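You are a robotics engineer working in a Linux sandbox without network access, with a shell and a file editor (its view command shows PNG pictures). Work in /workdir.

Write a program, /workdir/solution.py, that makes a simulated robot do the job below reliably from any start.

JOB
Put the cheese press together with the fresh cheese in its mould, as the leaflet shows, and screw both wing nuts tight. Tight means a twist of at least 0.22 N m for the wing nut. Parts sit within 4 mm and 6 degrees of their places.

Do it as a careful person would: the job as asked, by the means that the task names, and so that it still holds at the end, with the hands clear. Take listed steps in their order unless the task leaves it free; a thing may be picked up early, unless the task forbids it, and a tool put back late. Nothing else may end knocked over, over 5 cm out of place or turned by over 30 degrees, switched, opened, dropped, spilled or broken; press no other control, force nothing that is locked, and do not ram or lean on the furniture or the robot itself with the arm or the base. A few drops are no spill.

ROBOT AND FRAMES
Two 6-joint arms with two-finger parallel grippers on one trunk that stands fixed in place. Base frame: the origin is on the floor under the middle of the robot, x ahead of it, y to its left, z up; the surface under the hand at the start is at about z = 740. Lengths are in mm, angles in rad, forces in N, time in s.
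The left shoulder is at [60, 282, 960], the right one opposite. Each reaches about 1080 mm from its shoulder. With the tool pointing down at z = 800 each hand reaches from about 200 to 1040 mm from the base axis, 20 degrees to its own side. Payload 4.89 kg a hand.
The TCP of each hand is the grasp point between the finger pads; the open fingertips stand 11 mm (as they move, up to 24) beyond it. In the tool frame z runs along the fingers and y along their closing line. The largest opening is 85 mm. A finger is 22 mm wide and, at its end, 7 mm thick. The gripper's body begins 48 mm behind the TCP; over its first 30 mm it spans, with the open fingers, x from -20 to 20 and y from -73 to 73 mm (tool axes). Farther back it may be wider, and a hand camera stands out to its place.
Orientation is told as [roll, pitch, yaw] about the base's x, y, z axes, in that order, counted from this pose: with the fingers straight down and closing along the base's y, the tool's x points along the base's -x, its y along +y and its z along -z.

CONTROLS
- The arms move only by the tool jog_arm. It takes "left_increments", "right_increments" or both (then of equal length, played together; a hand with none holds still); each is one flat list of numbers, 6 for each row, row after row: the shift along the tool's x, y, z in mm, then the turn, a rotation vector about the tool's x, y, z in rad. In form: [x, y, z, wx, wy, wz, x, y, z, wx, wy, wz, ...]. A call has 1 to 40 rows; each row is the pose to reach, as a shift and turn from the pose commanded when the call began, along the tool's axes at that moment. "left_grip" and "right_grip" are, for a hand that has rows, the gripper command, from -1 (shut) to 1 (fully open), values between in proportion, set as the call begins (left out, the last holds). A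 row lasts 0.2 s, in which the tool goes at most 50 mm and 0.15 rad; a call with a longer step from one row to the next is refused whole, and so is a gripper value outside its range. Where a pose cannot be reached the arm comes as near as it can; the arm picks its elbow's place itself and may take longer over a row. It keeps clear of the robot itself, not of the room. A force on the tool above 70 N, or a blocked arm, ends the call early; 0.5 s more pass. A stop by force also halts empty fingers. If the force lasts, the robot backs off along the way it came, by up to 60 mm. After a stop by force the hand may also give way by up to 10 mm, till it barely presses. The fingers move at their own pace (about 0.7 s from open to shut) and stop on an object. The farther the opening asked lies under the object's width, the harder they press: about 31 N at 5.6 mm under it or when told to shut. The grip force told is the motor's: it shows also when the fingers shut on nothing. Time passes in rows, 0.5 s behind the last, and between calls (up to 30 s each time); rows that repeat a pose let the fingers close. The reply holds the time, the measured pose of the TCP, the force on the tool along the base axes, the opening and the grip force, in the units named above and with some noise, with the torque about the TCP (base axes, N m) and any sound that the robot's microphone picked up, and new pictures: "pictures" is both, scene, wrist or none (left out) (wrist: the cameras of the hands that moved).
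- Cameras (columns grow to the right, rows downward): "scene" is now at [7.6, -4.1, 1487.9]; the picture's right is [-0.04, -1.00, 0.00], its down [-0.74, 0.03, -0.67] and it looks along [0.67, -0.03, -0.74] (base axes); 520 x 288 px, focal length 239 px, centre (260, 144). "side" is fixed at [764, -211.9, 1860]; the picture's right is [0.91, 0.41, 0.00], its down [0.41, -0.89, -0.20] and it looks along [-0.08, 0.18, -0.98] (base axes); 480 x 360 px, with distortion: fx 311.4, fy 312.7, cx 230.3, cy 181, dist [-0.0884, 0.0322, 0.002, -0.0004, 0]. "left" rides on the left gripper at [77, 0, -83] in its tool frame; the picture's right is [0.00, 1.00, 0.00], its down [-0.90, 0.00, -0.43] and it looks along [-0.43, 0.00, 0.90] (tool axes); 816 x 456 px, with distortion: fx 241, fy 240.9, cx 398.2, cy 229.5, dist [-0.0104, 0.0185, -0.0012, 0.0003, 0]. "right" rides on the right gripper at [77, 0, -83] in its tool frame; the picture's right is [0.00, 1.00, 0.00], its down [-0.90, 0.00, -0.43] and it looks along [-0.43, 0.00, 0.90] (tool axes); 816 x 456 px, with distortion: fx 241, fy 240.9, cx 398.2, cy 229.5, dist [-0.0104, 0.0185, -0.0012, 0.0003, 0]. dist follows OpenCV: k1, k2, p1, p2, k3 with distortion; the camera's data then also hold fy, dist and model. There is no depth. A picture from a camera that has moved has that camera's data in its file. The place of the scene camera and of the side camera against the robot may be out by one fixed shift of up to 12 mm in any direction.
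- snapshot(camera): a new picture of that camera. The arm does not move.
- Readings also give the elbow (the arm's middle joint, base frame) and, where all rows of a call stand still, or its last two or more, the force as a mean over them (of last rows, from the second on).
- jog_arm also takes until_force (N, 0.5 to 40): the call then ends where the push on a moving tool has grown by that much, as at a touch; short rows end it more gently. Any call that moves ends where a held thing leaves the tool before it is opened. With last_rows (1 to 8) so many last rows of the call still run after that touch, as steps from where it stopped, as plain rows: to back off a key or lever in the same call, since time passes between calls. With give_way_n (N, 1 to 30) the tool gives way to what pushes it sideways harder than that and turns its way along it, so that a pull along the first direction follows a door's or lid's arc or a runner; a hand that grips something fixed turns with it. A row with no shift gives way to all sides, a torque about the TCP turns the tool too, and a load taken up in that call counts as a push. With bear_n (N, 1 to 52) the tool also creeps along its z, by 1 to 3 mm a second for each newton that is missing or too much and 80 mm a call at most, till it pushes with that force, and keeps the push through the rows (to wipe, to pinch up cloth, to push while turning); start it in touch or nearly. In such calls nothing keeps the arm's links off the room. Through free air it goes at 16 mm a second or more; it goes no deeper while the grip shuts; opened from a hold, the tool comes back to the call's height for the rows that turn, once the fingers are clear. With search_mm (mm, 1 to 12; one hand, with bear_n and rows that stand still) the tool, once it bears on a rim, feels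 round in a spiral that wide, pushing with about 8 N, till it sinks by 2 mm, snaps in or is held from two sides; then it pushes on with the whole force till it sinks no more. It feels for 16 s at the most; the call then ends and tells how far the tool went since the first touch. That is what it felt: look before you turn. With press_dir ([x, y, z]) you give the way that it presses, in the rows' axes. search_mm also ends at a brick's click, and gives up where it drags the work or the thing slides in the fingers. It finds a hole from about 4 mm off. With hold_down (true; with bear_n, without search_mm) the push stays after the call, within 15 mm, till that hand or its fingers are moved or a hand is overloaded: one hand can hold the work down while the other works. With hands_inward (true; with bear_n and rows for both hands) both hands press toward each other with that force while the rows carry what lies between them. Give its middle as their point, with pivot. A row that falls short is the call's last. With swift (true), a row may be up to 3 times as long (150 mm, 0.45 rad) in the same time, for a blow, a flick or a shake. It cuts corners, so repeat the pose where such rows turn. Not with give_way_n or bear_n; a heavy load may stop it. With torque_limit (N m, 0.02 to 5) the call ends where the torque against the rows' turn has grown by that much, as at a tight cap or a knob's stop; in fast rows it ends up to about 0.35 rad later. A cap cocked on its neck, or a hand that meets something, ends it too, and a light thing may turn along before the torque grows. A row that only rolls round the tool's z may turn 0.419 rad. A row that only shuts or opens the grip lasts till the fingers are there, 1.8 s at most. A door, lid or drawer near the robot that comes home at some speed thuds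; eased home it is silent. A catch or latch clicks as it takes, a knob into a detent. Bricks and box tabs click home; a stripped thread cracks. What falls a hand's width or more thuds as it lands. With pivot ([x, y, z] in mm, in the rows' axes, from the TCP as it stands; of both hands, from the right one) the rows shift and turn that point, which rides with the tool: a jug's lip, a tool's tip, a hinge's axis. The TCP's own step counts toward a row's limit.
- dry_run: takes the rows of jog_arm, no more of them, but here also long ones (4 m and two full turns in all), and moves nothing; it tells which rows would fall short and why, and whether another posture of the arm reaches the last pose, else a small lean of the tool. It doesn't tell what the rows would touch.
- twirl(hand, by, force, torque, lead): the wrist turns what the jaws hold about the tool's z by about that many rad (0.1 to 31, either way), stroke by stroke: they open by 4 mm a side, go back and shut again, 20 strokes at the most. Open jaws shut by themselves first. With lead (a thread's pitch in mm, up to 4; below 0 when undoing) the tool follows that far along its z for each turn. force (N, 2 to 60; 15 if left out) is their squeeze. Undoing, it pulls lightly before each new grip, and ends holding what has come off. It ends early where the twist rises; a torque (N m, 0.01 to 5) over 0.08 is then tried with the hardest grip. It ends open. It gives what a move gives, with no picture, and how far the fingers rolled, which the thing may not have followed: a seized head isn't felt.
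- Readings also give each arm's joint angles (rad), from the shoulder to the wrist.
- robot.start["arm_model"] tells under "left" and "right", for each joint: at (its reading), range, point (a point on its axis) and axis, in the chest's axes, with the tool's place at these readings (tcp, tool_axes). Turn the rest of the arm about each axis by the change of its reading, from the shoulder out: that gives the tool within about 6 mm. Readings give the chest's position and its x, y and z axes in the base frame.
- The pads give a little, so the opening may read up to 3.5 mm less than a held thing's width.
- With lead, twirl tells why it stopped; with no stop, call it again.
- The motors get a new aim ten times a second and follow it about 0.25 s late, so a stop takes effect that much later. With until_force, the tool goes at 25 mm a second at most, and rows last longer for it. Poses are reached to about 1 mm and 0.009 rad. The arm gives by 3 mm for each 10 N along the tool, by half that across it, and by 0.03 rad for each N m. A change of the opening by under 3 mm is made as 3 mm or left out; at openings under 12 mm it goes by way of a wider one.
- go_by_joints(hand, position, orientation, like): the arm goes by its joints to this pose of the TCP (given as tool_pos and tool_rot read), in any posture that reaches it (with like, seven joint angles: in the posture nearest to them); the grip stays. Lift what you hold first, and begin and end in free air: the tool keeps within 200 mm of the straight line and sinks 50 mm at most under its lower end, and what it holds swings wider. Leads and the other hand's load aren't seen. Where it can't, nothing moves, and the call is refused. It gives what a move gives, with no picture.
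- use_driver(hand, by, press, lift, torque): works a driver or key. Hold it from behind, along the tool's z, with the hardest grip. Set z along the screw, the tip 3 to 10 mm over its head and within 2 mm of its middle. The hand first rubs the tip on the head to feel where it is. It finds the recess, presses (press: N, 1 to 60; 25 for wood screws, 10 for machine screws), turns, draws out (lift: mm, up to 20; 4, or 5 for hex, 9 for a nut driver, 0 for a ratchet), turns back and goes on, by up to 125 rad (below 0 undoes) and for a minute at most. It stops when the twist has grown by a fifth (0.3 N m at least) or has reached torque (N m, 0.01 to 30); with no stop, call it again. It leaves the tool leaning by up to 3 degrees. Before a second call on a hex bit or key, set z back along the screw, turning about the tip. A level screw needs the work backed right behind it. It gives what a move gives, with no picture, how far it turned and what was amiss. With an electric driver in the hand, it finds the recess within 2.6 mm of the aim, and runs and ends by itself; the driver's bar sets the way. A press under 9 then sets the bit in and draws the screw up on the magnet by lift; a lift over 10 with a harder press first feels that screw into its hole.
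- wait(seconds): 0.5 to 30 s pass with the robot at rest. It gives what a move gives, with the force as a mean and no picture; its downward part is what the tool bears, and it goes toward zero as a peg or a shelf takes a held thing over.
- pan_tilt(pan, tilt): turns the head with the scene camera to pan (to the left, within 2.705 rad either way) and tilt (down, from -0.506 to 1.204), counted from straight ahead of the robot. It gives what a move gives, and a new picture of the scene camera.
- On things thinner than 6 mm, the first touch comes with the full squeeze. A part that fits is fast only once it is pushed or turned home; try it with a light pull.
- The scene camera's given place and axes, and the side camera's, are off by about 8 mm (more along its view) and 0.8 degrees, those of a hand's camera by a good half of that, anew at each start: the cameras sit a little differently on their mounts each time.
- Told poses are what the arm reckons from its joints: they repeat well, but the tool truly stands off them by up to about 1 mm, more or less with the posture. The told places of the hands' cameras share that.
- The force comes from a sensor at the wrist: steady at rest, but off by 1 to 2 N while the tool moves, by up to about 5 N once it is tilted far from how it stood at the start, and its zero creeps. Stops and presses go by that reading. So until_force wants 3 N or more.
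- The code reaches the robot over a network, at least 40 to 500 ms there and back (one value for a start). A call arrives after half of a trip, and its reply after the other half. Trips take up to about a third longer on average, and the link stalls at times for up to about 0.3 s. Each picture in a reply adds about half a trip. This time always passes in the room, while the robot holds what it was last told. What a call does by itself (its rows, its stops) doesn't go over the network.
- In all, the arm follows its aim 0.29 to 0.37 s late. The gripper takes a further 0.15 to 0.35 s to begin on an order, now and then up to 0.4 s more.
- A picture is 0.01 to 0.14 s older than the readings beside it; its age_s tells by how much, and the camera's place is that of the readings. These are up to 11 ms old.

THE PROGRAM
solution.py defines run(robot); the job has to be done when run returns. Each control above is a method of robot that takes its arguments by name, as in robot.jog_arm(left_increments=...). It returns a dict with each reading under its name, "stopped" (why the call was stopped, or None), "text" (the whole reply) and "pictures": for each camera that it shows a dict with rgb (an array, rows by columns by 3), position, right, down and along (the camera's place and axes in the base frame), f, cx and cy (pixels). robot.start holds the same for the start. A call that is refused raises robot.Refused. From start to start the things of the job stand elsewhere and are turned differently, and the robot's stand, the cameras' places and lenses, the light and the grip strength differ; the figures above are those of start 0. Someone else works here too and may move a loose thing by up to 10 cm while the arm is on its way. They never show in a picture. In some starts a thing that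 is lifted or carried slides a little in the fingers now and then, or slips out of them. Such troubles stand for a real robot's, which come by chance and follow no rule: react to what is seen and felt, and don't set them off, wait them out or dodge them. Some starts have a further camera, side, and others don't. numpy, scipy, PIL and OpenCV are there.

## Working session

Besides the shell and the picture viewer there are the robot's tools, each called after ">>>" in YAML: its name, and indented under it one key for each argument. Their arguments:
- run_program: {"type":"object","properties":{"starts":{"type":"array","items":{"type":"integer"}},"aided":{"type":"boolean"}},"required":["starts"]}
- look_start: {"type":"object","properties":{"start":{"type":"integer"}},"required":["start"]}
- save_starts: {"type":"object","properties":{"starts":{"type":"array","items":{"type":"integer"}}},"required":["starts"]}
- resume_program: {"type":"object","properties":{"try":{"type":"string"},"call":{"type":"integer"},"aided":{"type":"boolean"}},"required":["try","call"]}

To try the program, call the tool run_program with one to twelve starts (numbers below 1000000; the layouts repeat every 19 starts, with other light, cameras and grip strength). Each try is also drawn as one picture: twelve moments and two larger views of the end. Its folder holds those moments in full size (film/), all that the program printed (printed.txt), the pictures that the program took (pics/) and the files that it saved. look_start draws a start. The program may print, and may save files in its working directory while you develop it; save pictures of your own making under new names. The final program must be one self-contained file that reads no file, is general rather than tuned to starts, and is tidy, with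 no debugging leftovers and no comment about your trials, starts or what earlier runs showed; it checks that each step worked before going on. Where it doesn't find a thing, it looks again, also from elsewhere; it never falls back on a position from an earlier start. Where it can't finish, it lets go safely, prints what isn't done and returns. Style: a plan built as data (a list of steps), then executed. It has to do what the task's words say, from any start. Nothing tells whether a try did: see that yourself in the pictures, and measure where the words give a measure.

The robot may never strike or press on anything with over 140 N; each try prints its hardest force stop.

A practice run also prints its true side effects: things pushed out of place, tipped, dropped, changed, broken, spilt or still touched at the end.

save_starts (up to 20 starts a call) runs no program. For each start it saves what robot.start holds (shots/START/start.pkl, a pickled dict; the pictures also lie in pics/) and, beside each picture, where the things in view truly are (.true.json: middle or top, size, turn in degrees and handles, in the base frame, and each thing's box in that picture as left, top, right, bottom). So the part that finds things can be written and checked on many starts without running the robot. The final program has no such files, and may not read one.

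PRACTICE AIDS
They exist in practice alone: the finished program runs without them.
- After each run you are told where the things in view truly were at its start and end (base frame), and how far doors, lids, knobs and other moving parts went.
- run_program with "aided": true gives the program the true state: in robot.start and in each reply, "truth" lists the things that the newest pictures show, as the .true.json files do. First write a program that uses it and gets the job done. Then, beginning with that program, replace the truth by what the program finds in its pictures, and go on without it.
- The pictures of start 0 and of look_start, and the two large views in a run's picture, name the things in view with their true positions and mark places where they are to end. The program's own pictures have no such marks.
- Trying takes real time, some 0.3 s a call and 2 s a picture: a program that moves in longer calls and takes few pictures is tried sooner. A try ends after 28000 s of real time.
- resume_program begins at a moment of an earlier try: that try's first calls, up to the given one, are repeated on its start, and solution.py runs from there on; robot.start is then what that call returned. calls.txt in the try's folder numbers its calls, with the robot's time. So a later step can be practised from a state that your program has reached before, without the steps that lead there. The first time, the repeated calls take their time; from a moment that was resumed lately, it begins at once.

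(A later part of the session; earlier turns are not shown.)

>>> run_program:
  starts: [107,116,100,101,102,103,104,105]
  aided: true

```text
start 107: the program ran to its end; ended at 1382 s after 656 calls; force stops 0; side effects: none; picture: runs/027_start107/film.png
truly, at the start (base frame, mm): cheese press base middle [761.0, -50.0, 858.0], turned 180.0 degrees; whey tray middle [550.0, 199.0, 750.0], turned 2.0 degrees; mould strainer middle [480.0, 383.0, 749.0], turned -115.0 degrees; cheese mould middle [601.0, 379.0, 772.0], turned -64.0 degrees; fresh cheese middle [807.0, 129.0, 761.0], turned 103.0 degrees; press follower middle [822.0, 376.0, 757.0], turned -49.0 degrees; pusher block middle [645.0, -426.0, 763.0], turned 127.0 degrees; press bar middle [496.0, -295.0, 749.0], turned -91.0 degrees; spring spacer middle [620.0, -253.0, 747.0], turned 106.0 degrees; press spring middle [579.0, -113.0, 759.0], turned -19.0 degrees; brass collar middle [511.0, -95.0, 744.0], turned 127.0 degrees; spring spacer middle [602.0, -184.0, 747.0], turned -28.0 degrees; press spring middle [464.0, -89.0, 759.0], turned 153.0 degrees; brass collar middle [517.0, -502.0, 744.0], turned 76.0 degrees; wing nut middle [435.0, -409.0, 749.0], turned -120.0 degrees; wing nut middle [583.0, -53.0, 749.0], turned -65.0 degrees
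truly, at the end (base frame, mm): cheese press base middle [720.0, -48.0, 858.0], turned -179.0 degrees; whey tray middle [720.0, -49.0, 781.0], turned 1.0 degrees; mould strainer middle [719.0, -49.0, 783.0], turned -114.0 degrees; cheese mould middle [718.0, -49.0, 811.0], turned -63.0 degrees; fresh cheese middle [717.0, -47.0, 799.0], turned 104.0 degrees; press follower middle [718.0, -48.0, 837.0], turned -47.0 degrees; pusher block middle [718.0, -49.0, 853.0], turned 126.0 degrees; press bar middle [720.0, -48.0, 885.0], turned -179.0 degrees; spring spacer middle [806.0, -46.0, 901.0], turned 94.0 degrees; press spring middle [636.0, -51.0, 928.0], turned -10.0 degrees; brass collar middle [635.0, -51.0, 950.0], turned 115.0 degrees; spring spacer middle [636.0, -50.0, 902.0], turned -36.0 degrees; press spring middle [807.0, -45.0, 927.0], turned 122.0 degrees; brass collar middle [806.0, -46.0, 950.0], turned 141.0 degrees; wing nut middle [805.0, -46.0, 966.0], turned -172.0 degrees; wing nut middle [635.0, -51.0, 966.0], turned 28.0 degrees
[1382] The press is put together and both wing nuts are tight.

start 116: the program ran to its end; ended at 1527 s after 722 calls; force stops 0; side effects: none; picture: runs/027_start116/film.png
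truly, at the start (base frame, mm): cheese press base middle [739.0, -9.0, 858.0], turned 1.0 degrees; whey tray middle [589.0, 250.0, 750.0], turned -80.0 degrees; mould strainer middle [560.0, 378.0, 749.0], turned -107.0 degrees; cheese mould middle [773.0, 358.0, 772.0], turned -37.0 degrees; fresh cheese middle [771.0, 131.0, 768.0], turned 119.0 degrees; press follower middle [888.0, 326.0, 757.0], turned 34.0 degrees; pusher block middle [682.0, -265.0, 763.0], turned -62.0 degrees; press bar middle [527.0, -243.0, 749.0], turned 83.0 degrees; spring spacer middle [663.0, -133.0, 747.0], turned 140.0 degrees; press spring middle [560.0, -107.0, 759.0], turned -163.0 degrees; brass collar middle [620.0, -405.0, 744.0], turned -85.0 degrees; spring spacer middle [549.0, 11.0, 747.0], turned -145.0 degrees; press spring middle [569.0, -404.0, 759.0], turned 114.0 degrees; brass collar middle [684.0, -408.0, 744.0], turned -148.0 degrees; wing nut middle [696.0, -454.0, 749.0], turned -178.0 degrees; wing nut middle [591.0, -511.0, 749.0], turned -41.0 degrees
truly, at the end (base frame, mm): cheese press base middle [728.0, -22.0, 858.0], turned 6.0 degrees; whey tray middle [729.0, -21.0, 781.0], turned -83.0 degrees; mould strainer middle [729.0, -22.0, 783.0], turned -102.0 degrees; cheese mould middle [729.0, -21.0, 811.0], turned -31.0 degrees; fresh cheese middle [728.0, -23.0, 800.0], turned 94.0 degrees; press follower middle [729.0, -22.0, 838.0], turned 85.0 degrees; pusher block middle [728.0, -21.0, 854.0], turned -55.0 degrees; press bar middle [728.0, -22.0, 886.0], turned 6.0 degrees; spring spacer middle [812.0, -13.0, 903.0], turned 136.0 degrees; press spring middle [811.0, -13.0, 929.0], turned -160.0 degrees; brass collar middle [643.0, -32.0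, 950.0], turned -111.0 degrees; spring spacer middle [643.0, -32.0, 901.0], turned -146.0 degrees; press spring middle [644.0, -33.0, 927.0], turned 98.0 degrees; brass collar middle [812.0, -12.0, 952.0], turned -55.0 degrees; wing nut middle [812.0, -13.0, 968.0], turned -166.0 degrees; wing nut middle [643.0, -32.0, 966.0], turned 141.0 degrees
[813]   trouble: it has slipped out of the fingers
[1381]   trouble: neither hand can turn the wing nut
[1402]   trouble: neither hand can turn the wing nut
[1422]   trouble: neither hand can turn the wing nut
[1440]   trouble: neither hand can turn the wing nut
[1461]   trouble: neither hand can turn the wing nut
[1479]   trouble: neither hand can turn the wing nut
[1499]   trouble: neither hand can turn the wing nut
[1519]   trouble: neither hand can turn the wing nut
[1527] Not done: tighten both wing nuts.

start 100: the program ran to its end; ended at 1471 s after 682 calls; force stops 0; side effects: none; picture: runs/027_start100/film.png
truly, at the start (base frame, mm): cheese press base middle [755.0, -35.0, 858.0], turned 91.0 degrees; whey tray middle [548.0, 94.0, 750.0], turned -115.0 degrees; mould strainer middle [528.0, 339.0, 749.0], turned -105.0 degrees; cheese mould middle [677.0, 280.0, 772.0], turned 122.0 degrees; fresh cheese middle [695.0, 165.0, 771.0], turned -92.0 degrees; press follower middle [794.0, 286.0, 757.0], turned -141.0 degrees; pusher block middle [482.0, -497.0, 763.0], turned 68.0 degrees; press bar middle [506.0, -115.0, 749.0], turned 86.0 degrees; spring spacer middle [616.0, -487.0, 747.0], turned 135.0 degrees; press spring middle [551.0, -587.0, 759.0], turned -111.0 degrees; brass collar middle [523.0, -368.0, 744.0], turned 116.0 degrees; spring spacer middle [599.0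, -41.0, 747.0], turned -175.0 degrees; press spring middle [489.0, -287.0, 759.0], turned -166.0 degrees; brass collar middle [656.0, -199.0, 744.0], turned 90.0 degrees; wing nut middle [604.0, -395.0, 749.0], turned 72.0 degrees; wing nut middle [609.0, -195.0, 749.0], turned -95.0 degrees
truly, at the end (base frame, mm): cheese press base middle [755.0, -33.0, 858.0], turned 90.0 degrees; whey tray middle [756.0, -33.0, 781.0], turned -90.0 degrees; mould strainer middle [756.0, -34.0, 783.0], turned -121.0 degrees; cheese mould middle [757.0, -34.0, 811.0], turned 122.0 degrees; fresh cheese middle [756.0, -32.0, 799.0], turned -92.0 degrees; press follower middle [758.0, -34.0, 837.0], turned -142.0 degrees; pusher block middle [758.0, -33.0, 853.0], turned -158.0 degrees; press bar middle [755.0, -33.0, 885.0], turned 90.0 degrees; spring spacer middle [755.0, 52.0, 901.0], turned 140.0 degrees; press spring middle [754.0, 51.0, 927.0], turned -75.0 degrees; brass collar middle [754.0, 52.0, 950.0], turned 91.0 degrees; spring spacer middle [755.0, -118.0, 901.0], turned 175.0 degrees; press spring middle [756.0, -119.0, 927.0], turned -171.0 degrees; brass collar middle [756.0, -119.0, 950.0], turned 87.0 degrees; wing nut middle [755.0, 52.0, 966.0], turned -168.0 degrees; wing nut middle [756.0, -118.0, 966.0], turned -150.0 degrees
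[100]   trouble: the whey tray is no longer where it was seen
[1471] The press is put together and both wing nuts are tight.

start 101: the program ran to its end; ended at 1267 s after 502 calls; force stops 0; side effects: none; picture: runs/027_start101/film.png
truly, at the start (base frame, mm): cheese press base middle [700.0, -15.0, 858.0], turned -90.0 degrees; whey tray middle [589.0, 231.0, 750.0], turned -105.0 degrees; mould strainer middle [658.0, 384.0, 749.0], turned 166.0 degrees; cheese mould middle [892.0, 383.0, 772.0], turned 148.0 degrees; fresh cheese middle [778.0, 337.0, 761.0], turned 136.0 degrees; press follower middle [864.0, 154.0, 757.0], turned -45.0 degrees; pusher block middle [844.0, -10.0, 763.0], turned -176.0 degrees; press bar middle [513.0, -421.0, 749.0], turned 90.0 degrees; spring spacer middle [584.0, 36.0, 747.0], turned -129.0 degrees; press spring middle [503.0, -180.0, 759.0], turned 151.0 degrees; brass collar middle [636.0, -167.0, 744.0], turned -87.0 degrees; spring spacer middle [536.0, -266.0, 747.0], turned -13.0 degrees; press spring middle [578.0, -334.0, 759.0], turned -146.0 degrees; brass collar middle [587.0, -147.0, 744.0], turned -170.0 degrees; wing nut middle [652.0, -489.0, 749.0], turned 85.0 degrees; wing nut middle [591.0, -265.0, 749.0], turned 10.0 degrees
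truly, at the end (base frame, mm): cheese press base middle [701.0, 4.0, 858.0], turned -90.0 degrees; whey tray middle [700.0, 3.0, 781.0], turned -90.0 degrees; mould strainer middle [700.0, 4.0, 784.0], turned 167.0 degrees; cheese mould middle [700.0, 5.0, 812.0], turned 104.0 degrees; fresh cheese middle [700.0, 6.0, 801.0], turned 137.0 degrees; press follower middle [700.0, 6.0, 839.0], turned -45.0 degrees; pusher block middle [699.0, 6.0, 855.0], turned -175.0 degrees; press bar middle [701.0, 4.0, 888.0], turned 90.0 degrees; spring spacer middle [584.0, 36.0, 747.0], turned -129.0 degrees; press spring middle [503.0, -180.0, 759.0], turned 151.0 degrees; brass collar middle [636.0, -167.0, 744.0], turned -87.0 degrees; spring spacer middle [536.0, -266.0, 747.0], turned -13.0 degrees; press spring middle [578.0, -334.0, 759.0], turned -146.0 degrees; brass collar middle [587.0, -147.0, 744.0], turned -170.0 degrees; wing nut middle [652.0, -489.0, 749.0], turned 85.0 degrees; wing nut middle [591.0, -265.0, 749.0], turned 10.0 degrees
[506]   trouble: the bar is stuck
[524]   trouble: the bar is no longer where it was seen
[617]   trouble: the bar is no longer where it was seen
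[748]   trouble: the bar is no longer where it was seen
[883]   trouble: the bar is no longer where it was seen
[995]   trouble: the bar is no longer where it was seen
[1132]   trouble: the bar is no longer where it was seen
[1261]   trouble: the bar is not free to be gripped
[1266] Not done: slide the bar down both rods; slide a spacer onto a rod; slide a spacer onto a rod; slide a spring onto a rod; slide a spring onto a rod; slide a collar onto a rod; slide a collar onto a rod; screw a wing nut down a rod; screw a wing nut down a rod; tighten both wing nuts.

start 102: the program ran to its end; ended at 1505 s after 708 calls; force stops 0; side effects: none; picture: runs/027_start102/film.png
truly, at the start (base frame, mm): cheese press base middle [715.0, -174.0, 858.0], turned 164.0 degrees; whey tray middle [535.0, 36.0, 750.0], turned -127.0 degrees; mould strainer middle [577.0, 214.0, 749.0], turned 129.0 degrees; cheese mould middle [707.0, 169.0, 772.0], turned -114.0 degrees; fresh cheese middle [783.0, 71.0, 761.0], turned 17.0 degrees; press follower middle [768.0, 274.0, 757.0], turned 141.0 degrees; pusher block middle [493.0, -139.0, 763.0], turned 162.0 degrees; press bar middle [480.0, -443.0, 749.0], turned -89.0 degrees; spring spacer middle [543.0, -396.0, 747.0], turned -46.0 degrees; press spring middle [506.0, -706.0, 759.0], turned 85.0 degrees; brass collar middle [535.0, -584.0, 744.0], turned -120.0 degrees; spring spacer middle [485.0, -624.0, 747.0], turned 163.0 degrees; press spring middle [568.0, -308.0, 759.0], turned 35.0 degrees; brass collar middle [623.0, -557.0, 744.0], turned 64.0 degrees; wing nut middle [508.0, -223.0, 749.0], turned 118.0 degrees; wing nut middle [628.0, -641.0, 749.0], turned 99.0 degrees
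truly, at the end (base frame, mm): cheese press base middle [717.0, -177.0, 858.0], turned 166.0 degrees; whey tray middle [718.0, -178.0, 781.0], turned -104.0 degrees; mould strainer middle [719.0, -178.0, 783.0], turned 132.0 degrees; cheese mould middle [720.0, -178.0, 811.0], turned -112.0 degrees; fresh cheese middle [717.0, -179.0, 799.0], turned 34.0 degrees; press follower middle [719.0, -177.0, 837.0], turned 8.0 degrees; pusher block middle [719.0, -177.0, 853.0], turned 167.0 degrees; press bar middle [718.0, -177.0, 885.0], turned -15.0 degrees; spring spacer middle [800.0, -198.0, 901.0], turned -46.0 degrees; press spring middle [634.0, -156.0, 927.0], turned -1.0 degrees; brass collar middle [635.0, -156.0, 950.0], turned -156.0 degrees; spring spacer middle [635.0, -155.0, 901.0], turned 157.0 degrees; press spring middle [799.0, -198.0, 927.0], turned 32.0 degrees; brass collar middle [800.0, -197.0, 950.0], turned 58.0 degrees; wing nut middle [800.0, -198.0, 966.0], turned -4.0 degrees; wing nut middle [635.0, -156.0, 966.0], turned -98.0 degrees
[1505] The press is put together and both wing nuts are tight.

start 103: the program ran to its end; ended at 1724 s after 713 calls; force stops 0; side effects: none; picture: runs/027_start103/film.png
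truly, at the start (base frame, mm): cheese press base middle [738.0, -36.0, 858.0], turned 94.0 degrees; whey tray middle [530.0, -38.0, 750.0], turned -77.0 degrees; mould strainer middle [586.0, 315.0, 749.0], turned -76.0 degrees; cheese mould middle [736.0, 350.0, 772.0], turned -170.0 degrees; fresh cheese middle [589.0, 82.0, 761.0], turned 158.0 degrees; press follower middle [524.0, 195.0, 757.0], turned -26.0 degrees; pusher block middle [553.0, -513.0, 763.0], turned -141.0 degrees; press bar middle [490.0, -330.0, 749.0], turned 95.0 degrees; spring spacer middle [656.0, -316.0, 747.0], turned -59.0 degrees; press spring middle [567.0, -153.0, 759.0], turned -74.0 degrees; brass collar middle [487.0, -522.0, 744.0], turned -46.0 degrees; spring spacer middle [598.0, -263.0, 747.0], turned -174.0 degrees; press spring middle [645.0, -368.0, 759.0], turned -86.0 degrees; brass collar middle [590.0, -321.0, 744.0], turned -69.0 degrees; wing nut middle [627.0, -570.0, 749.0], turned -2.0 degrees; wing nut middle [570.0, -206.0, 749.0], turned -108.0 degrees
truly, at the end (base frame, mm): cheese press base middle [730.0, -30.0, 858.0], turned 87.0 degrees; whey tray middle [730.0, -31.0, 781.0], turned -92.0 degrees; mould strainer middle [730.0, -31.0, 783.0], turned -83.0 degrees; cheese mould middle [730.0, -31.0, 811.0], turned -175.0 degrees; fresh cheese middle [728.0, -30.0, 799.0], turned 153.0 degrees; press follower middle [730.0, -32.0, 837.0], turned -32.0 degrees; pusher block middle [730.0, -31.0, 853.0], turned -88.0 degrees; press bar middle [730.0, -30.0, 885.0], turned 87.0 degrees; spring spacer middle [733.0, 55.0, 901.0], turned -78.0 degrees; press spring middle [727.0, -114.0, 927.0], turned -78.0 degrees; brass collar middle [733.0,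 54.0, 950.0], turned 4.0 degrees; spring spacer middle [726.0, -116.0, 901.0], turned -179.0 degrees; press spring middle [733.0, 53.0, 927.0], turned -121.0 degrees; brass collar middle [727.0, -115.0, 950.0], turned -78.0 degrees; wing nut middle [734.0, 55.0, 966.0], turned -141.0 degrees; wing nut middle [726.0, -115.0, 966.0], turned -138.0 degrees
[115]   trouble: it has slipped out of the fingers
[874]   trouble: it has slipped out of the fingers
[1724] The press is put together and both wing nuts are tight.

start 104: the program ran to its end; ended at 1195 s after 540 calls; force stops 0; side effects: cp nut1 is still touched; picture: runs/027_start104/film.png
truly, at the start (base frame, mm): cheese press base middle [762.0, -109.0, 858.0], turned -141.0 degrees; whey tray middle [572.0, 121.0, 750.0], turned -127.0 degrees; mould strainer middle [573.0, 275.0, 749.0], turned -172.0 degrees; cheese mould middle [760.0, 312.0, 772.0], turned -38.0 degrees; fresh cheese middle [699.0, 128.0, 771.0], turned 8.0 degrees; press follower middle [810.0, 208.0, 757.0], turned 103.0 degrees; pusher block middle [611.0, -361.0, 763.0], turned -139.0 degrees; press bar middle [547.0, -397.0, 749.0], turned -90.0 degrees; spring spacer middle [599.0, -102.0, 747.0], turned 93.0 degrees; press spring middle [515.0, -112.0, 759.0], turned -155.0 degrees; brass collar middle [649.0, -583.0, 744.0], turned -146.0 degrees; spring spacer middle [538.0, -205.0, 747.0], turned 11.0 degrees; press spring middle [626.0, -303.0, 759.0], turned -117.0 degrees; brass collar middle [618.0, -483.0, 744.0], turned -169.0 degrees; wing nut middle [557.0, -595.0, 749.0], turned 132.0 degrees; wing nut middle [685.0, -337.0, 749.0], turned -171.0 degrees
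truly, at the end (base frame, mm): cheese press base middle [768.0, -107.0, 858.0], turned -138.0 degrees; whey tray middle [768.0, -106.0, 781.0], turned -138.0 degrees; mould strainer middle [766.0, -107.0, 784.0], turned -168.0 degrees; cheese mould middle [766.0, -106.0, 812.0], turned -32.0 degrees; fresh cheese middle [765.0, -105.0, 801.0], turned 12.0 degrees; press follower middle [766.0, -107.0, 839.0], turned 106.0 degrees; pusher block middle [767.0, -107.0, 855.0], turned -179.0 degrees; press bar middle [767.0, -107.0, 887.0], turned -138.0 degrees; spring spacer middle [704.0, -164.0, 903.0], turned 101.0 degrees; press spring middle [831.0, -52.0, 929.0], turned -133.0 degrees; brass collar middle [831.0, -51.0, 952.0], turned -72.0 degrees; spring spacer middle [832.0, -51.0, 903.0], turned 16.0 degrees; press spring middle [702.0, -163.0, 929.0], turned -116.0 degrees; brass collar middle [704.0, -164.0, 952.0], turned -168.0 degrees; wing nut middle [557.0, -595.0, 749.0], turned 132.0 degrees; wing nut middle [359.0, -395.0, 1127.0], turned -180.0 degrees
[753]   trouble: the spring is no longer where it was seen
[970]   trouble: the wing nut is no longer where it was seen
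[1179]   trouble: the wing nut is nowhere to be seen
[1195] Not done: screw a wing nut down a rod; screw a wing nut down a rod; tighten both wing nuts.

start 105: the program ran to its end; ended at 1474 s after 698 calls; force stops 0; side effects: none; picture: runs/027_start105/film.png
truly, at the start (base frame, mm): cheese press base middle [594.0, -82.0, 858.0], turned 170.0 degrees; whey tray middle [542.0, 90.0, 750.0], turned 176.0 degrees; mould strainer middle [522.0, 276.0, 749.0], turned 165.0 degrees; cheese mould middle [692.0, 321.0, 772.0], turned -47.0 degrees; fresh cheese middle [699.0, 62.0, 761.0], turned 180.0 degrees; press follower middle [816.0, 310.0, 757.0], turned -63.0 degrees; pusher block middle [829.0, -30.0, 763.0], turned -42.0 degrees; press bar middle [512.0, -345.0, 749.0], turned -94.0 degrees; spring spacer middle [573.0, -208.0, 747.0], turned -128.0 degrees; press spring middle [633.0, -409.0, 759.0], turned -124.0 degrees; brass collar middle [636.0, -219.0, 744.0], turned 36.0 degrees; spring spacer middle [627.0, -365.0, 747.0], turned -178.0 degrees; press spring middle [589.0, -446.0, 759.0], turned 137.0 degrees; brass collar middle [604.0, -307.0, 744.0], turned -126.0 degrees; wing nut middle [532.0, -552.0, 749.0], turned -46.0 degrees; wing nut middle [613.0, -580.0, 749.0], turned 94.0 degrees
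truly, at the end (base frame, mm): cheese press base middle [594.0, -84.0, 858.0], turned 169.0 degrees; whey tray middle [595.0, -83.0, 781.0], turned 169.0 degrees; mould strainer middle [595.0, -84.0, 783.0], turned 163.0 degrees; cheese mould middle [595.0, -84.0, 811.0], turned -48.0 degrees; fresh cheese middle [595.0, -83.0, 799.0], turned 176.0 degrees; press follower middle [595.0, -84.0, 837.0], turned -66.0 degrees; pusher block middle [594.0, -84.0, 853.0], turned -15.0 degrees; press bar middle [595.0, -84.0, 885.0], turned 169.0 degrees; spring spacer middle [678.0, -101.0, 901.0], turned -126.0 degrees; press spring middle [678.0, -102.0, 927.0], turned -126.0 degrees; brass collar middle [679.0, -101.0, 950.0], turned 33.0 degrees; spring spacer middle [511.0, -68.0, 901.0], turned 170.0 degrees; press spring middle [509.0, -69.0, 927.0], turned 112.0 degrees; brass collar middle [511.0, -68.0, 950.0], turned -156.0 degrees; wing nut middle [678.0, -101.0, 966.0], turned -62.0 degrees; wing nut middle [511.0, -68.0, 966.0], turned 6.0 degrees
[1474] The press is put together and both wing nuts are tight.
```

```bash
cd /workdir && cat dev/lg; grep -n "trouble\|- slide the bar" runs/027_start101/log.txt | head -5; dev/lg 027_start101 425 530 260
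```

```text
#!/bin/bash
# lg RUN FROM TO [width]
awk -F'[][|]' -v a=$2 -v b=$3 '$3>=a && $3<=b' /workdir/runs/$1/log.txt | cut -c1-${4:-170}
82:[410|205] - slide the bar down both rods
100:[506|248]   trouble: the bar is stuck
102:[524|255]   trouble: the bar is no longer where it was seen
106:[617|286]   trouble: the bar is no longer where it was seen
109:[748|330]   trouble: the bar is no longer where it was seen
[1110|450]   hunted bar [579.2  73.6 748.9] err [-121.8   69.6 -139.1] tilt 0.0/5 dyaw 5.8
[1132|456]   refit bar shift [ 5.8 -2.4 -0. ] q [0.0, 0.0] err [-116.    67.2 -139.1] tilt 0.0/5 dyaw 9.2
[1132|456]   trouble: the bar is no longer where it was seen
[1240|493]   hunted bar [631.6 444.9 747.4] err [ -69.4  440.9 -140.6] tilt 21.8/5 dyaw 0.4
[1256|498]   refit bar shift [-3.5  2.5 -5.7] q [0.76, 0.69] err [ -72.9  443.4 -146.4] tilt 8.4/5 dyaw 0.1
[1261|500]   trouble: the bar is not free to be gripped
[1262|501] - take the hands clear
[1266|502] Not done: slide the bar down both rods; slide a spacer onto a rod; slide a spacer onto a rod; slide a spring onto a rod; slide a spring onto a rod; slide a collar onto a rod; slide a collar onto a rod; screw a wing nut down a rod; screw a wing nut d
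[1266|502] real 1270 cpu 200
```

```bash
cd /workdir && dev/lg 027_start104 925 1000 260; echo ......; dev/lg 027_start116 160 160 200; grep -n "gripped press\|gripped wing\|trouble" runs/027_start116/log.txt | cut -c1-220 | head -12; grep "refit press base" runs/027_start116/log.txt | tail -6 | cut -c1-200
```

```text
......
6:[111|41]   gripped press base left w 66.0 f 43.5 at [737.2  50.3 790.2   1.6   0. ] place [737.5  50.9 790.2   1.6   0. ] merit 3
181:[808|407]   gripped wing nut right w 43.1 f 37.3 at [ 695.3 -440.6  765.1   -1.5   -0.7] place [ 637.8 -392.6  764.4    2.4    0.9] merit -28
183:[813|410]   trouble: it has slipped out of the fingers
186:[844|426]   gripped wing nut right w 43.1 f 37.9 at [ 700.2 -328.4  771.3   -1.2   -0.4] place [ 667.9 -319.3  770.8   -1.3   -0.3] merit -13
190:[873|443]   gripped wing nut right w 43.1 f 37.8 at [ 668.9 -324.   768.7    1.8    0. ] place [804.5  -8.8 991.7   1.8   0. ] merit -2
202:[1030|504]   gripped wing nut right w 43.1 f 41.1 at [ 594.5 -505.6  765.2    0.8    0.7] place [ 594.1 -403.9  764.8   -0.     0.7] merit -22
206:[1058|520]   gripped wing nut right w 43.1 f 37.1 at [ 576.1 -405.2  765.6   -0.    -0.7] place [ 600.5 -392.6  764.4    0.8    0.9] merit -18
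210:[1088|536]   gripped wing nut right w 43.1 f 36.2 at [ 588.1 -403.1  768.6    0.5    0. ] place [634.6 -15.8 992.2   0.8   0. ] merit -0
221:[1243|596]   gripped wing nut left w 43.1 f 38.7 at [645.3 -32.  984.8  -2.4   0. ] place [644.1 -32.5 986.7   0.8   0. ] merit 0
224:[1381|623]   trouble: neither hand can turn the wing nut
227:[1396|634]   gripped wing nut left w 43.1 f 39.8 at [644.2 -29.7 982.   -2.3   0. ] place [645.3 -32.  983.    0.8   0. ] merit -0
230:[1402|638]   trouble: neither hand can turn the wing nut
[1411|645]   refit press base shift [ 0.1 -0.1 -0.1] q [0.96, 0.97] err [ 0.2 -0.1 -0.7] tilt 0.0/0 dyaw -0.1
[1429|658]   refit press base shift [ 0.1 -0.3 -0.1] q [0.96, 0.98] err [ 0.2 -0.4 -0.8] tilt 0.0/0 dyaw 0.0
[1449|672]   refit press base shift [-0.  -0.2  0. ] q [0.96, 0.99] err [ 0.2  0.4 -0.7] tilt 0.0/0 dyaw 0.2
[1467|685]   refit press base shift [-0.  -0.2 -0. ] q [0.96, 0.97] err [ 0.2  0.2 -0.7] tilt 0.0/0 dyaw 0.3
[1487|699]   refit press base shift [-0.1 -0.   0.1] q [0.97, 0.95] err [ 0.1  0.2 -0.6] tilt 0.0/0 dyaw 0.3
[1507|713]   refit press base shift [-0.1 -0.1 -0.2] q [0.95, 0.98] err [-0.   0.  -0.8] tilt 0.0/0 dyaw 0.4
```

```bash
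cd /workdir && cat src/e_hand.py src/f_grip.py
```

```text
# ---------------------------------------------------------------- moving a hand

BEYOND_REACH = -4.0  # counts as the clearance of a stance that the arm can't take


class Dropped(Trouble):
    """The held thing has left the fingers."""


class Bumped(Trouble):
    """The arm has met something where nothing was known to be."""


class Hand:
    """One arm: moves it by stances (x, y, z, yaw, tilt), clear of all that is known, and looks through its camera."""

    MARGIN = 18.0

    def __init__(self, robot, side, world):
        self.robot, self.side, self.world = robot, side, world
        self.outward = 1 if side == "left" else -1
        self.other = None
        self.reading = robot.start
        self.aim = self.measured
        self.q = wound(side, stance_of(self.aim))
        self.opening = FULL_OPENING
        self.camera = HandCamera(robot.start["pictures"][side], self.aim)
        self.home = None     # where it waits while the other hand works
        self.thing = None    # what it holds,
        self.grip = None     # by which grip,
        self.gripped = None  # that thing's pose in the tool frame as it was taken,
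        self.hold = None     # and as it was last seen
        self.glimpses = []   # the views of it since the last long move

    # readings

    def read(self, name):
        return self.reading[f"{self.side}_{name}"]

    @property
    def measured(self):
        return Pose(vec(*self.read("tool_pos")), Rotation.from_euler("xyz", self.read("tool_rot")).as_matrix() @ TOOL_DOWN)

    @property
    def width(self):
        return self.read("gripper_width")

    def look(self):
        """A new view; it also tells how the held thing now sits in the fingers."""
        view = self.camera.view(self.robot.snapshot(camera=self.side)["pictures"][self.side], self.width)
        if self.thing:
            self.glimpses = self.glimpses[-2:] + [view.in_tool_frame()]
            level = view.tool.R.T @ turn(UP * self.q[3])
            held = fit_held(Thing(self.thing.kind, self.gripped), self.glimpses, level)
            if self.grip.gentle and (match(held, self.glimpses) or 0) < STILL_THERE:  # the opening can't tell that
                raise Dropped(f"the {held.kind.name} is not in the fingers")
            self.hold = held.pose
            view.load = Thing(self.thing.kind, view.tool @ self.hold)
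        return view

    # keeping clear

    def clearance(self, stances, opening=None, without=(), load=None, table=True):
        """The least gap of arm, hand and load (a thing and its hold) at each stance."""
        stances = np.atleast_2d(stances)
        joints, arm, arm_radii = arm_posture(self.side, stances)
        balls = hand_balls(self.opening if opening is None else opening)
        if load:
            carried = load[0].kind.balls()
            balls = np.vstack([balls, np.c_[load[1](carried[:, :3]), carried[:, 3]]])
        hand = np.einsum("nij,kj->nki", tool_axes(stances[:, 3], stances[:, 4]), balls[:, :3]) + stances[:, None, :3]
        blocks = self.world.blocks(without, table) + self.other.outline()
        gap = gaps(np.concatenate([arm, hand], 1), np.r_[arm_radii, balls[:, 3]], blocks, far=2 * self.MARGIN).min(1)
        return np.where(within_reach(joints), gap, np.minimum(gap, BEYOND_REACH))

    def outline(self):
        """This arm at rest, as an obstacle to the other one."""
        q = self.q if self.home is None else self.home
        _, centres, radii = arm_posture(self.side, q[None])
        balls = [*zip(centres[0, ::2], radii[::2] + 25), (tool_pose(q)(UP * -40), 85), (tool_pose(q)(UP * -130), 105)]
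        return [drum(r, (c[2] - r, c[2] + r), *c[:2]) for c, r in balls]

    def find_way(self, goal, lowest):
        """A path that keeps as low as what lies under it allows, and between its ends no lower than `lowest`."""
        load = self.thing and (self.thing, self.hold)
        ends = self.clearance([self.q, goal], load=load)
        if not within_reach(arm_posture(self.side, goal[None])[0])[0]:
            raise Trouble("that place is out of reach")

        def clear(path, wanted=self.MARGIN / 2):
            steps = subdivide(path, 8, 0.05)
            away = np.linalg.norm((steps[:, None] - [self.q, goal]) * (1, 1, 1, 60, 200), axis=2)
            needed = np.minimum(np.minimum(ends, 6) - 1.5 + (away - 25).clip(0) / 12, wanted).min(1)
            return (self.clearance(steps, load=load) >= needed).all()

        if np.linalg.norm((goal - self.q)[:2]) < 25 and clear([self.q, goal]):
            return [goal]
        chance = np.random.default_rng(0)
        for attempt in range(40):
            between = []
            for share in np.linspace(0, 1, min(2, (attempt + 7) // 8) + 2)[1:-1]:
                q = self.q + (goal - self.q) * (share + chance.uniform(-0.5, 0.5, 5)).clip(0, 1)
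                between.append(vec(*(q[:2] + chance.normal(0, 30 + 3 * attempt, 2)), 0, q[3], q[4] * chance.random()))
            route = subdivide(np.array([self.q, *between, goal]) * (1, 1, 0, 1, 1), 18, 0.1)
            heights = lowest + np.arange(0, max(1160 - lowest, 60), 20.0)
            grid = route[:, None] + heights[:, None] * (0, 0, 1, 0, 0)
            free = self.clearance(grid.reshape(-1, 5), load=load).reshape(len(route), -1)
            free = free >= np.minimum(self.MARGIN, free.max(1, keepdims=True) - 1)
            floor = heights[free.argmax(1)]
            floor[[0, -1]] = np.maximum(floor[[0, -1]], (self.q[2], goal[2]))
            apart = np.abs(np.arange(len(route))[:, None] - np.arange(len(route)))
            for profile in ((floor - 30 * (apart - 1).clip(0)).max(1), np.full(len(route), floor.max())):
                path = [self.q, *(route + profile[:, None] * (0, 0, 1, 0, 0)), goal]
                if clear(path, self.MARGIN / (2 if attempt < 8 else 4)):
                    return path[1:]
        raise Trouble("no clear way there")

    # moving

    def jog(self, poses, opening=None, **options):
        """One call of the arm through these poses; keeps count of what it has been told."""
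        rows = [self.aim.inv @ pose for pose in poses]
        options[f"{self.side}_increments"] = [float(v) for row in rows for v in (*row.p, *rotvec(row.R))]
        if opening is not None:
            self.opening = float(np.clip(opening, 0, FULL_OPENING))
            options[f"{self.side}_grip"] = 2 * self.opening / FULL_OPENING - 1
        self.reading = self.robot.jog_arm(**options)
        stopped, start, now = self.reading["stopped"], self.aim, self.measured
        if stopped and "row's line" in stopped and "torque_limit" not in options:
            way = unit(poses[-1].p - start.p)
            self.aim = Pose(start.p + way * ((now.p - start.p) @ way), poses[-1].R)
        elif stopped or {"bear_n", "give_way_n"} & set(options):
            self.aim = now
        else:
            self.aim = poses[-1]
        self.q = wound(self.side, stance_of(self.aim))
        if self.thing and stopped and "left the tool" in stopped:
            raise Dropped("it has slipped out of the fingers")
        return stopped

    def move(self, *stances, step=36.0, angle=0.135, rest=0, **options):
        """Goes through the stances in straight lines. Returns why it stopped short, if it did."""
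        rows = subdivide([self.q, *stances], step, angle)[1:]
        rows = np.vstack([rows] + [rows[-1:]] * rest)
        while len(rows):
            turned = np.linalg.norm(rows[:40, 3:] - self.q[3:], axis=1)
            count = int(np.argmax(np.r_[turned > 3.0, True]))
            stopped = self.jog([tool_pose(q) for q in rows[:count]], **options)
            if stopped:
                return stopped
            rows = rows[count:]
        return None

    def go(self, *stances, **options):
        """A move through free air, which has to arrive. What it falls short by is allowed for in the next one."""
        stopped = self.move(*stances, **options)
        miss = self.aim.inv @ self.measured
        if stopped or np.linalg.norm(miss.p) > 6 or np.linalg.norm(rotvec(miss.R)) > 0.06:
            self.aim = self.measured
            self.q = wound(self.side, stance_of(self.aim))
            raise (Bumped if stopped else Trouble)(f"the {self.side} arm did not get there ({stopped or 'it fell short'})")
        self.aim = self.aim @ Pose(miss.p / 2, turn(rotvec(miss.R) / 2))

    def roll(self, by, pace=0.39, sink=0.0, **options):
        """Turns the tool about its own axis, clockwise from above, by so much a row. Returns why it stopped short."""
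        shares = np.linspace(0, 1, math.ceil(abs(by) / pace) + 1)[1:]
        return self.jog([self.aim @ Pose(UP * sink * s, turn(UP * by * s)) for s in (*shares, 1, 1)], **options)

    def travel(self, goal, lowest=TABLE_Z + 90):
        """Goes to the goal round what is in the way. A part is carried slowly, and no higher than need be."""
        lowest = min(lowest, self.q[2], goal[2]) if self.thing else lowest
        path, self.glimpses = self.find_way(wound(self.side, goal), lowest), []
        self.go(*thinned([self.q, *path]), rest=1, step=20.0 if self.thing else 36.0)

    def park(self):
        if self.home is None:
            places = np.array([(x, y * self.outward, 1130, 0, 0) for x in (360, 420) for y in range(430, 229, -50)], float)
            self.home = places[self.clearance(places, FULL_OPENING).clip(max=30).argmax()]
        if np.abs((self.q - self.home) * (1, 1, 1, 50, 50)).max() > 4:
            self.travel(self.home)

    def set_opening(self, opening):
        self.jog([self.aim], opening)

    def close(self, grip):
        """Returns whether the fingers have met what they should."""
        self.set_opening(max(0, grip.width - grip.squeeze))
        for more in (0.6, 1.2) if grip.gentle else ():
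            if self.read("grip_force") < 1.0:
                self.set_opening(grip.width + 3)
                self.set_opening(grip.width - grip.squeeze - more)
        return grip.width - grip.give < self.width < grip.width + 3

    def release(self, grip, rise):
        self.set_opening(grip.width + grip.slack)
        self.go(raised(self.q, 10), raised(self.q, rise), step=15, rest=1)

    def near(self, q):
        """The stance with its yaw counted from the present one."""
        return vec(*q[:3], self.q[3] + wrap(q[3] - self.q[3]), q[4])


def thinned(path):
    """The corners of a path, without its start and the points that lie on a straight stretch."""
    path = np.array(path)
    path = path[np.r_[True, np.abs(np.diff(path, axis=0)).max(1) > 1e-6]]
    ways = unit(np.diff(path, axis=0) * (1, 1, 1, 200, 200))
    return [*path[1:-1][(ways[:-1] * ways[1:]).sum(1) < 0.9999], path[-1]]


# ---------------------------------------------------------------- choosing how to take a part and how to set it down

PAD = 11.0  # half the width of a finger
TILTS = (0, 0.2, -0.2, 0.4, -0.35, 0.6)
TILTS_WHEN_LYING = (0, 0.35, -0.35, 0.7, -0.7, 0.87)
TILT_RANGE = (-0.73, 0.9)


@dataclass(frozen=True)
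class Grip:
    width: float            # of what lies between the pads
    level: float            # how far over the part's bottom the fingertips stay
    spare: float = 16.0     # the fingers open wider by this much to go round the part,
    slack: float = 9.0      # and by this much to let it go;
    squeeze: float = 10.0   # to hold it they are told to shut by this much,
    give: float = 3.5       # and may then read this much less
    spots: tuple = ((0, 0, 0),)  # where on the part the hand takes it: x, y and its yaw
    gentle: bool = False    # soft things get no more force than lifts them


GRIPS = {
    BASE: Grip(65, 33, spots=((0, 60, PI / 2), (0, -60, PI / 2))),  # across two of its pins
    TRAY: Grip(2.7, 9, spare=18, slack=12, give=1.5, spots=((0, 54.5, 0), (0, -54.5, 0))),
    STRAINER: Grip(77, 8, spare=8, slack=8),
    MOULD: Grip(68, 44),
    CHEESE: Grip(57, 26, slack=2.5, squeeze=1.7, gentle=True),
    FOLLOWER: Grip(18, 22, slack=8),
    PUSHER: Grip(40, 28),
    BAR: Grip(36, 4, spots=((15, 0, 0),)),
    SPACER: Grip(26, 5),
    SPRING: Grip(19, 20),
    COLLAR: Grip(26, 1.8),
    NUT: Grip(43, 7, spare=13),
}
END_ON = {  # for shifting a part that lies where it can't be taken across
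    NUT: Grip(24, 1.5, spare=14, squeeze=20, give=12),
    PUSHER: Grip(46, 6), SPACER: Grip(14, 1.5), SPRING: Grip(38, 1.5, give=8), COLLAR: Grip(8, 1.5),
}


def ways_to_grip(kind, lying):
    """Grips, each with the tool's pose in the part's frame."""
    grip = GRIPS[kind]
    if lying:
        rest, tilts = kind.resting(PI / 2), TILTS_WHEN_LYING
        across = replace(grip, level=max(1.5, kind.half[0] - 14))
        ways = [(across, (max(0, 16 - kind.height / 2), 0, yaw)) for yaw in (0, PI)]
        ways += [(END_ON[kind], (0, 0, yaw)) for yaw in (PI / 2, -PI / 2) if kind in END_ON]
    else:
        rest, tilts = Pose(vec(0, 0, 0)), TILTS
        ways = [(grip, spot) for spot in grip.spots]
    for (grip, (x, y, yaw)), tilt in itertools.product(ways, tilts):
        R = tool_axes(yaw, tilt)
        tips = vec(x, y, grip.level + PAD * abs(math.sin(tilt))) - heading(yaw) * 8 * math.sin(tilt)
        yield grip, rest.inv @ Pose(tips - R[:, 2] * fingertip(grip.width), R)


def lies(pose):
    return pose.lean > 1.0


def alike(kind, pose, any_turn=False):
    """The poses that the part could as well be said to have, each with its y axis about level."""
    slope = turn(UP * math.atan2(*pose.R[1::-1, 2])) @ turn((0, pose.lean, 0))
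    if lies(pose):
        axes = [slope] if kind is NUT else [slope, slope @ turn((PI, 0, 0))]
    elif kind.symmetry and not any_turn:
        axes = [pose.R @ turn(UP * angle) for angle in np.arange(0, 2 * PI - 0.01, kind.symmetry)]
    elif pose.lean > 0.08:
        axes = [slope, slope @ turn(UP * PI)]
    else:
        axes = [turn(UP * angle) for angle in np.arange(24) * PI / 12]
    return [Pose(pose(kind.middle) - R @ kind.middle, R) for R in axes]


@dataclass
class Move:
    """How a hand takes a thing to a goal."""
    hand: Hand
    grip: Grip
    tool: Pose  # in the thing's frame
    pick: np.ndarray
    place: np.ndarray
    goal: Pose
    merit: float


def merits(hand, stances, opening, without, needed=2.0, headroom=50.0, sweep=0.0):
    """How good each stance is: its room, also on the way down to it and while rolling on by `sweep`, less its awkwardness.

    It has to be within reach up to `headroom` higher."""
    low, high = (-0.01, 0.01) if sweep else TILT_RANGE
    room = np.where((low < stances[:, 4]) & (stances[:, 4] < high), 30.0, -1.0)
    shifts = [(rise, 0) for rise in (0, headroom, 18, 45, 75, 110, 150)] + [(-8, -roll) for roll in np.arange(0, sweep, 0.26)]
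    for rise, roll in shifts:
        fine = room > needed
        if fine.any():
            gap = hand.clearance(stances[fine] + (0, 0, rise, roll, 0), opening, without, table=rise > 0)
            room[fine] = np.minimum(room[fine], np.where((gap == BEYOND_REACH) & (rise > headroom), 20, gap))
    joints = arm_posture(hand.side, stances)[0]
    to_limit = np.minimum(joints - JOINT_RANGE[:, 0], JOINT_RANGE[:, 1] - joints).min(1)
    return np.where(room > needed, 8 * to_limit.clip(0, 0.6) - 100 / room.clip(1) - 10 * np.abs(stances[:, 4]), -np.inf)


def best_move(hands, thing, goal, needed, **demands):
    """The roomiest way for one of the hands to take the thing to the goal, or None."""
    kind, world, moves = thing.kind, hands[0].world, []
    starts, ends = alike(kind, thing.pose), alike(kind, goal, any_turn=kind is NUT)
    for hand, (grip, tool) in itertools.product(hands, ways_to_grip(kind, lies(thing.pose))):
        if abs((ends[0] @ tool).R[2, 1]) > 0.1:
            continue
        if needed < 5:
            grip = replace(grip, spare=min(grip.spare, 9))
        picks, places = (np.array([stance_of(pose @ tool) for pose in poses]) for poses in (starts, ends))
        at_pick = merits(hand, picks, grip.width + grip.spare, [thing, *world.under(thing.pose, kind)], needed)
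        if np.isfinite(at_pick).any():
            at_place = merits(hand, places, grip.width + grip.slack, [thing, *world.under(goal, kind)], needed, **demands)
            merit = at_pick[:, None] + at_place - 0.5 * np.abs(wrap(picks[:, None, 3] - places[:, 3])) - 6 * abs(tool.R[2, 1])
            i, j = np.unravel_index(merit.argmax(), merit.shape)
            moves.append(Move(hand, grip, tool, picks[i], places[j], goal, merit[i, j]))
    return max((move for move in moves if np.isfinite(move.merit)), key=lambda move: move.merit, default=None)


def free_spots(hands, thing):
    """Level poses on the mat with room for the thing and a hand over it, the nearest first and none much like another."""
    world, long = hands[0].world, thing.kind is BAR
    discs, radius = (np.linspace(-90, 90, 11), 22) if long else (vec(0), thing.kind.radius)
    spots = world.table(plan_grid(MAT_HALF, 20.0)).reshape(-1, 3)
    overs = [np.c_[spots + UP * 80, np.full((len(spots), 2), (yaw, 0))] for yaw in (0, PI / 2, -PI / 2)]
    spots = spots[np.any([hand.clearance(over, without=[thing]) > 15 for hand in hands for over in overs], 0)]
    places = np.array([(*spot, yaw) for spot in spots for yaw in np.arange(4 if long else 1) * PI / 4]).reshape(-1, 4)
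    covered = places[:, None, :3] + discs[:, None] * np.c_[np.cos(places[:, 3]), np.sin(places[:, 3]), 0 * places[:, 3]][:, None]
    room = np.min([gaps(covered + UP * z, radius, world.blocks([thing], table=False)).min(1) for z in (5, 60, 120)], 0)
    on_mat = (np.abs(world.table.inv(covered)[..., :2]) < MAT_HALF - radius - 5).all((1, 2))
    cost = np.where(on_mat & (room > 14), np.linalg.norm(places[:, :3] - thing.centre, axis=1) - 3 * room.clip(max=50), np.inf)
    while np.isfinite(cost).any():
        place = places[cost.argmin()]
        cost[np.linalg.norm((places - place) * (1, 1, 1, 50), axis=1) < 55] = np.inf
        yield flat_pose(*place)


def plan_move(hands, thing, seat, needed, detours=2, **demands):
    """The move to the seat; if there is none, the first of some moves by way of free spots that lead there."""
    direct = None if lies(thing.pose) else best_move(hands, thing, seat, needed, **demands)
    if direct or not detours:
        return direct
    spots = list(itertools.islice(free_spots(hands, thing), 25 if detours > 1 else 3))
    stops = [(spot, 0) for spot in spots]
    if lies(thing.pose) and detours > 1:
        rest = thing.kind.resting(PI / 2)
        stops[4:4] = [(flat_pose(*spot.p, yaw) @ rest, 1) for spot in spots[:6] for yaw in (PI, PI / 2, -PI / 2, 0)]
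    for goal, more in stops:
        move = best_move(hands, thing, goal, needed)
        if move:
            was, thing.pose = thing.pose, tool_pose(move.place) @ move.tool.inv
            onward = plan_move(hands, thing, seat, needed, more, **demands)
            thing.pose = was
            if onward:
                return move
    return None


def stance_for(goal, kind, hold, planned):
    """The stance near the planned one that brings a part with this hold upright to the goal."""
    if lies(goal):
        return planned
    yaw = (tool_pose(planned) @ hold).yaw
    if kind in (TRAY, BAR):
        yaw += wrap(goal.yaw - yaw, kind.symmetry)
    _, _, _, yaw, tilt = stance_of(flat_pose(*goal.p, yaw) @ hold.inv)
    return vec(*(goal.p - tool_axes(yaw, tilt) @ hold.p), planned[3] + wrap(yaw - planned[3]), tilt)
```

```bash
cd /workdir && sed -n 82,108p runs/027_start101/log.txt | cut -c1-250; echo; grep -n "trouble" runs/027_start104/log.txt | cut -c1-100; tail -22 runs/027_start104/log.txt | cut -c1-250; ls runs/027_start104/film runs/027_start101/film
```

```text
[410|205] - slide the bar down both rods
[421|210]   refit bar shift [ 0.6 -0.6  0.5] q [0.94, 0.84] err [-0.5  0.9  0.7] tilt 0.0/0 dyaw 0.0
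[426|213]   gripped bar right w 36.0 f 18.0 at [ 512.5 -402.2  769.2    1.6    0.2] place [ 621.1 -391.2  768.4    0.8    0.2] merit -7
[433|217]   held bar shift [ 1.   0.6 -0.2] turn [-0.1 -0.   0.3] q 0.82 err [-0.9  0.9  1.4] tilt 0.3/0 dyaw 0.1 w 36.0
[438|219]   lower short 1.4 F [-1.2  0.1  1. ] off [-0.1 -0.3  1.4] stop
[447|226]   refit bar shift [-0.3  0.8  0.8] q [1.08, 1.02] err [-0.8  0.5  0.7] tilt 0.0/0 dyaw 0.2
[453|229]   gripped bar right w 36.0 f 17.5 at [ 618.7 -392.8  767.5    0.8    0. ] place [698.7   1.  906.1   1.6   0. ] merit -8
[464|233]   held bar shift [0.6 0.6 0. ] turn [ 0.2  0.  -0.1] q 0.52 err [-1.3  0.4  0.4] tilt 0.3/0 dyaw 0.1 w 36.0
[466|235]   held bar shift [0.6 0.6 0.1] turn [ 0.3 -0.  -0.1] q 0.50 err [-1.6  1.   0.7] tilt 0.2/0 dyaw 0.2 w 36.0
[469|237]   held bar shift [0.6 0.6 0.1] turn [ 0.3  0.  -0.1] q 0.55 err [-1.2  0.9  0.4] tilt 0.4/0 dyaw -0.3 w 36.0
[469|237]   refit press base shift [ 0.2 -0.3  0.5] q [0.88, 0.87, 0.86] err [-1.1  0.7  1.8] tilt 0.0/0 dyaw 0.1
[469|237]   refit rod ends shift [-0.4 -0.3 -0.3] q [0.85, 0.67] err [-1.5  0.4  1.5] tilt 0.0/0 dyaw 0.1
[475|240]   lower short 94.9 F [-0.1 -0.6 -0.9] off [ 0.4 -0.4 94.9] stop
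[488|241]    > jog_arm {'bear_n': 5, 'search_mm': 3.5} pos [699.7   0.9 940.4] F [ 0.8 -2.7  0.4] T [-0.1, -0.04, -0.06] w 36.0  
[488|242]   held bar shift [0.6 0.7 0.1] turn [ 0.1 -0.1 -0.1] q 0.48 err [-1.5  1.3  1.3] tilt 0.2/2 dyaw 0.1 w 36.0
[490|243]   lower short 28.2 F [ 0.7 -0.4 -1.5] off [-0.2  0.1 28.2] stop
[495|245]    > jog_arm {} pos [ 699.7    1.5 1026.1] F [  0.    0.3 -12.8] T [-0.01, 0.03, -0.02] w 36.0  
[502|246]    > jog_arm {} pos [700.3   5.2 946.5] F [ 1.6 10.3  7.4] T [0.22, -0.04, -0.01] w 36.0  
[506|248]   trouble: the bar is stuck
[524|255]   refit bar shift [-1.8 -0.7  0.2] q [0.17, 0.17] err [ -3.  -16.3  41.4] tilt 1.0/0 dyaw 1.1
[524|255]   trouble: the bar is no longer where it was seen
[528|257]    > jog_arm {} pos [696.1  -3.2 914.6] F [ 2.7 -2.7  9.5] T [0.3, -0.2, -0.03] w 54.1  
[593|279]   hunted bar [584.9  53.  748.9] err [-116.1   49.  -139.1] tilt 0.0/5 dyaw 5.6
[617|286]   refit bar shift [ 4. -4.  0.] q [0.0, 0.0] err [-112.1   45.  -139.1] tilt 0.0/5 dyaw 9.3
[617|286]   trouble: the bar is no longer where it was seen
[726|323]   hunted bar [589.   56.6 761.5] err [-112.    52.6 -126.5] tilt 25.8/5 dyaw 5.1
[748|330]   refit bar shift [ 5.5 -0.9  4. ] q [0.0, 0.0] err [-106.5   51.7 -122.5] tilt 26.6/5 dyaw 8.4

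164:[753|369]   trouble: the spring is no longer where it was seen
207:[970|475]   trouble: the wing nut is no longer where it was seen
208:[1179|538]   trouble: the wing nut is nowhere to be seen
[885|433]   refit collar shift [ 0.5 -0.4  0.9] q [0.63, 0.83] err [-0.8  0.7 -0.1] tilt 0.0/0
[890|436]   gripped collar right w 25.2 f 23.6 at [ 647.4 -579.3  767.1   -1.3   -0.2] place [826.6 -49.8 976.4  -0.   -0.2] merit -8
[905|441]   held collar shift [-0.   0.4 -0.2] turn [-0.  -0.6  0. ] q 0.94 err [-0.5  0.7  0.4] tilt 0.5/0 w 25.2
[908|443]   held collar shift [ 0.1  0.4 -0.4] turn [-0.2 -0.8  0. ] q 0.90 err [-1.3  0.5 -0.2] tilt 0.6/0 w 25.2
[910|445]   held collar shift [ 0.2  0.4 -0.5] turn [-0.4 -0.7  0.1] q 0.91 err [-1.   0.4  0.4] tilt 0.8/0 w 25.2
[910|445]   refit press base shift [ 0.1  0.1 -0.8] q [0.95, 0.87, 0.92] err [-1.3  1.1  0.4] tilt 0.0/0 dyaw -0.3
[910|445]   refit rod ends shift [-0.3 -0.3  0. ] q [0.5, 0.59, 0.49] err [-1.9  0.5  0.2] tilt 0.0/0 dyaw -0.3
[919|448]   lower short -3.0 F [-0.9 -0.7  2.3] off [ 0.7  0.  -3. ] 
[927|454]   refit press base shift [ 0.3 -0.4 -0.1] q [0.94, 0.98] err [-1.   0.7  0.3] tilt 0.0/0 dyaw -0.3
[927|454]   refit collar shift [-1.   0.6 -0.3] q [0.51, 0.54] err [-1.4  1.2  0. ] tilt 0.0/0
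[927|454]   seated collar off [-0.8  0. ] z 207.7 
[927|454] - screw a wing nut down a rod
[938|459]   refit wing nut shift [ 0.5 -0.2  0.5] q [0.68, 0.76] err [-1.   1.5 -0. ] tilt 86.8/90 dyaw -27.7
[945|462]   gripped wing nut right w 19.1 f 27.1 at [ 684.1 -336.4  765.     0.2   -0. ] place [ 648.3 -344.2  763.9    1.6    0. ] merit -7
[952|466]   held wing nut shift [-0.2  0.1  0. ] turn [ 0.1  0.5 -0.1] q 0.19 err [ 1.4  1.2 -0.9] tilt 86.6/89 dyaw -26.0 w 19.1
[958|468]   lower short 0.5 F [-0.4 -0.3  0.8] off [ 0.4 -0.   0.5] stop
[970|475]   refit wing nut shift [5.6 2.3 0. ] q [0.0, 0.0] err [ 11.3 -18.9 -48.9] tilt 87.1/90 dyaw -9.0
[970|475]   trouble: the wing nut is no longer where it was seen
[1179|538]   trouble: the wing nut is nowhere to be seen
[1189|539] - take the hands clear
[1195|540] Not done: screw a wing nut down a rod; screw a wing nut down a rod; tighten both wing nuts.
[1195|540] real 1404 cpu 128
runs/027_start101/film:
00_0s.png
01_48s.png
02_105s.png
03_165s.png
04_238s.png
05_299s.png
06_419s.png
07_522s.png
08_726s.png
09_1014s.png
10_1130s.png
11_1267s.png

runs/027_start104/film:
00_0s.png
01_48s.png
02_106s.png
03_160s.png
04_205s.png
05_296s.png
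06_368s.png
07_520s.png
08_652s.png
09_903s.png
10_1063s.png
11_1195s.png
```

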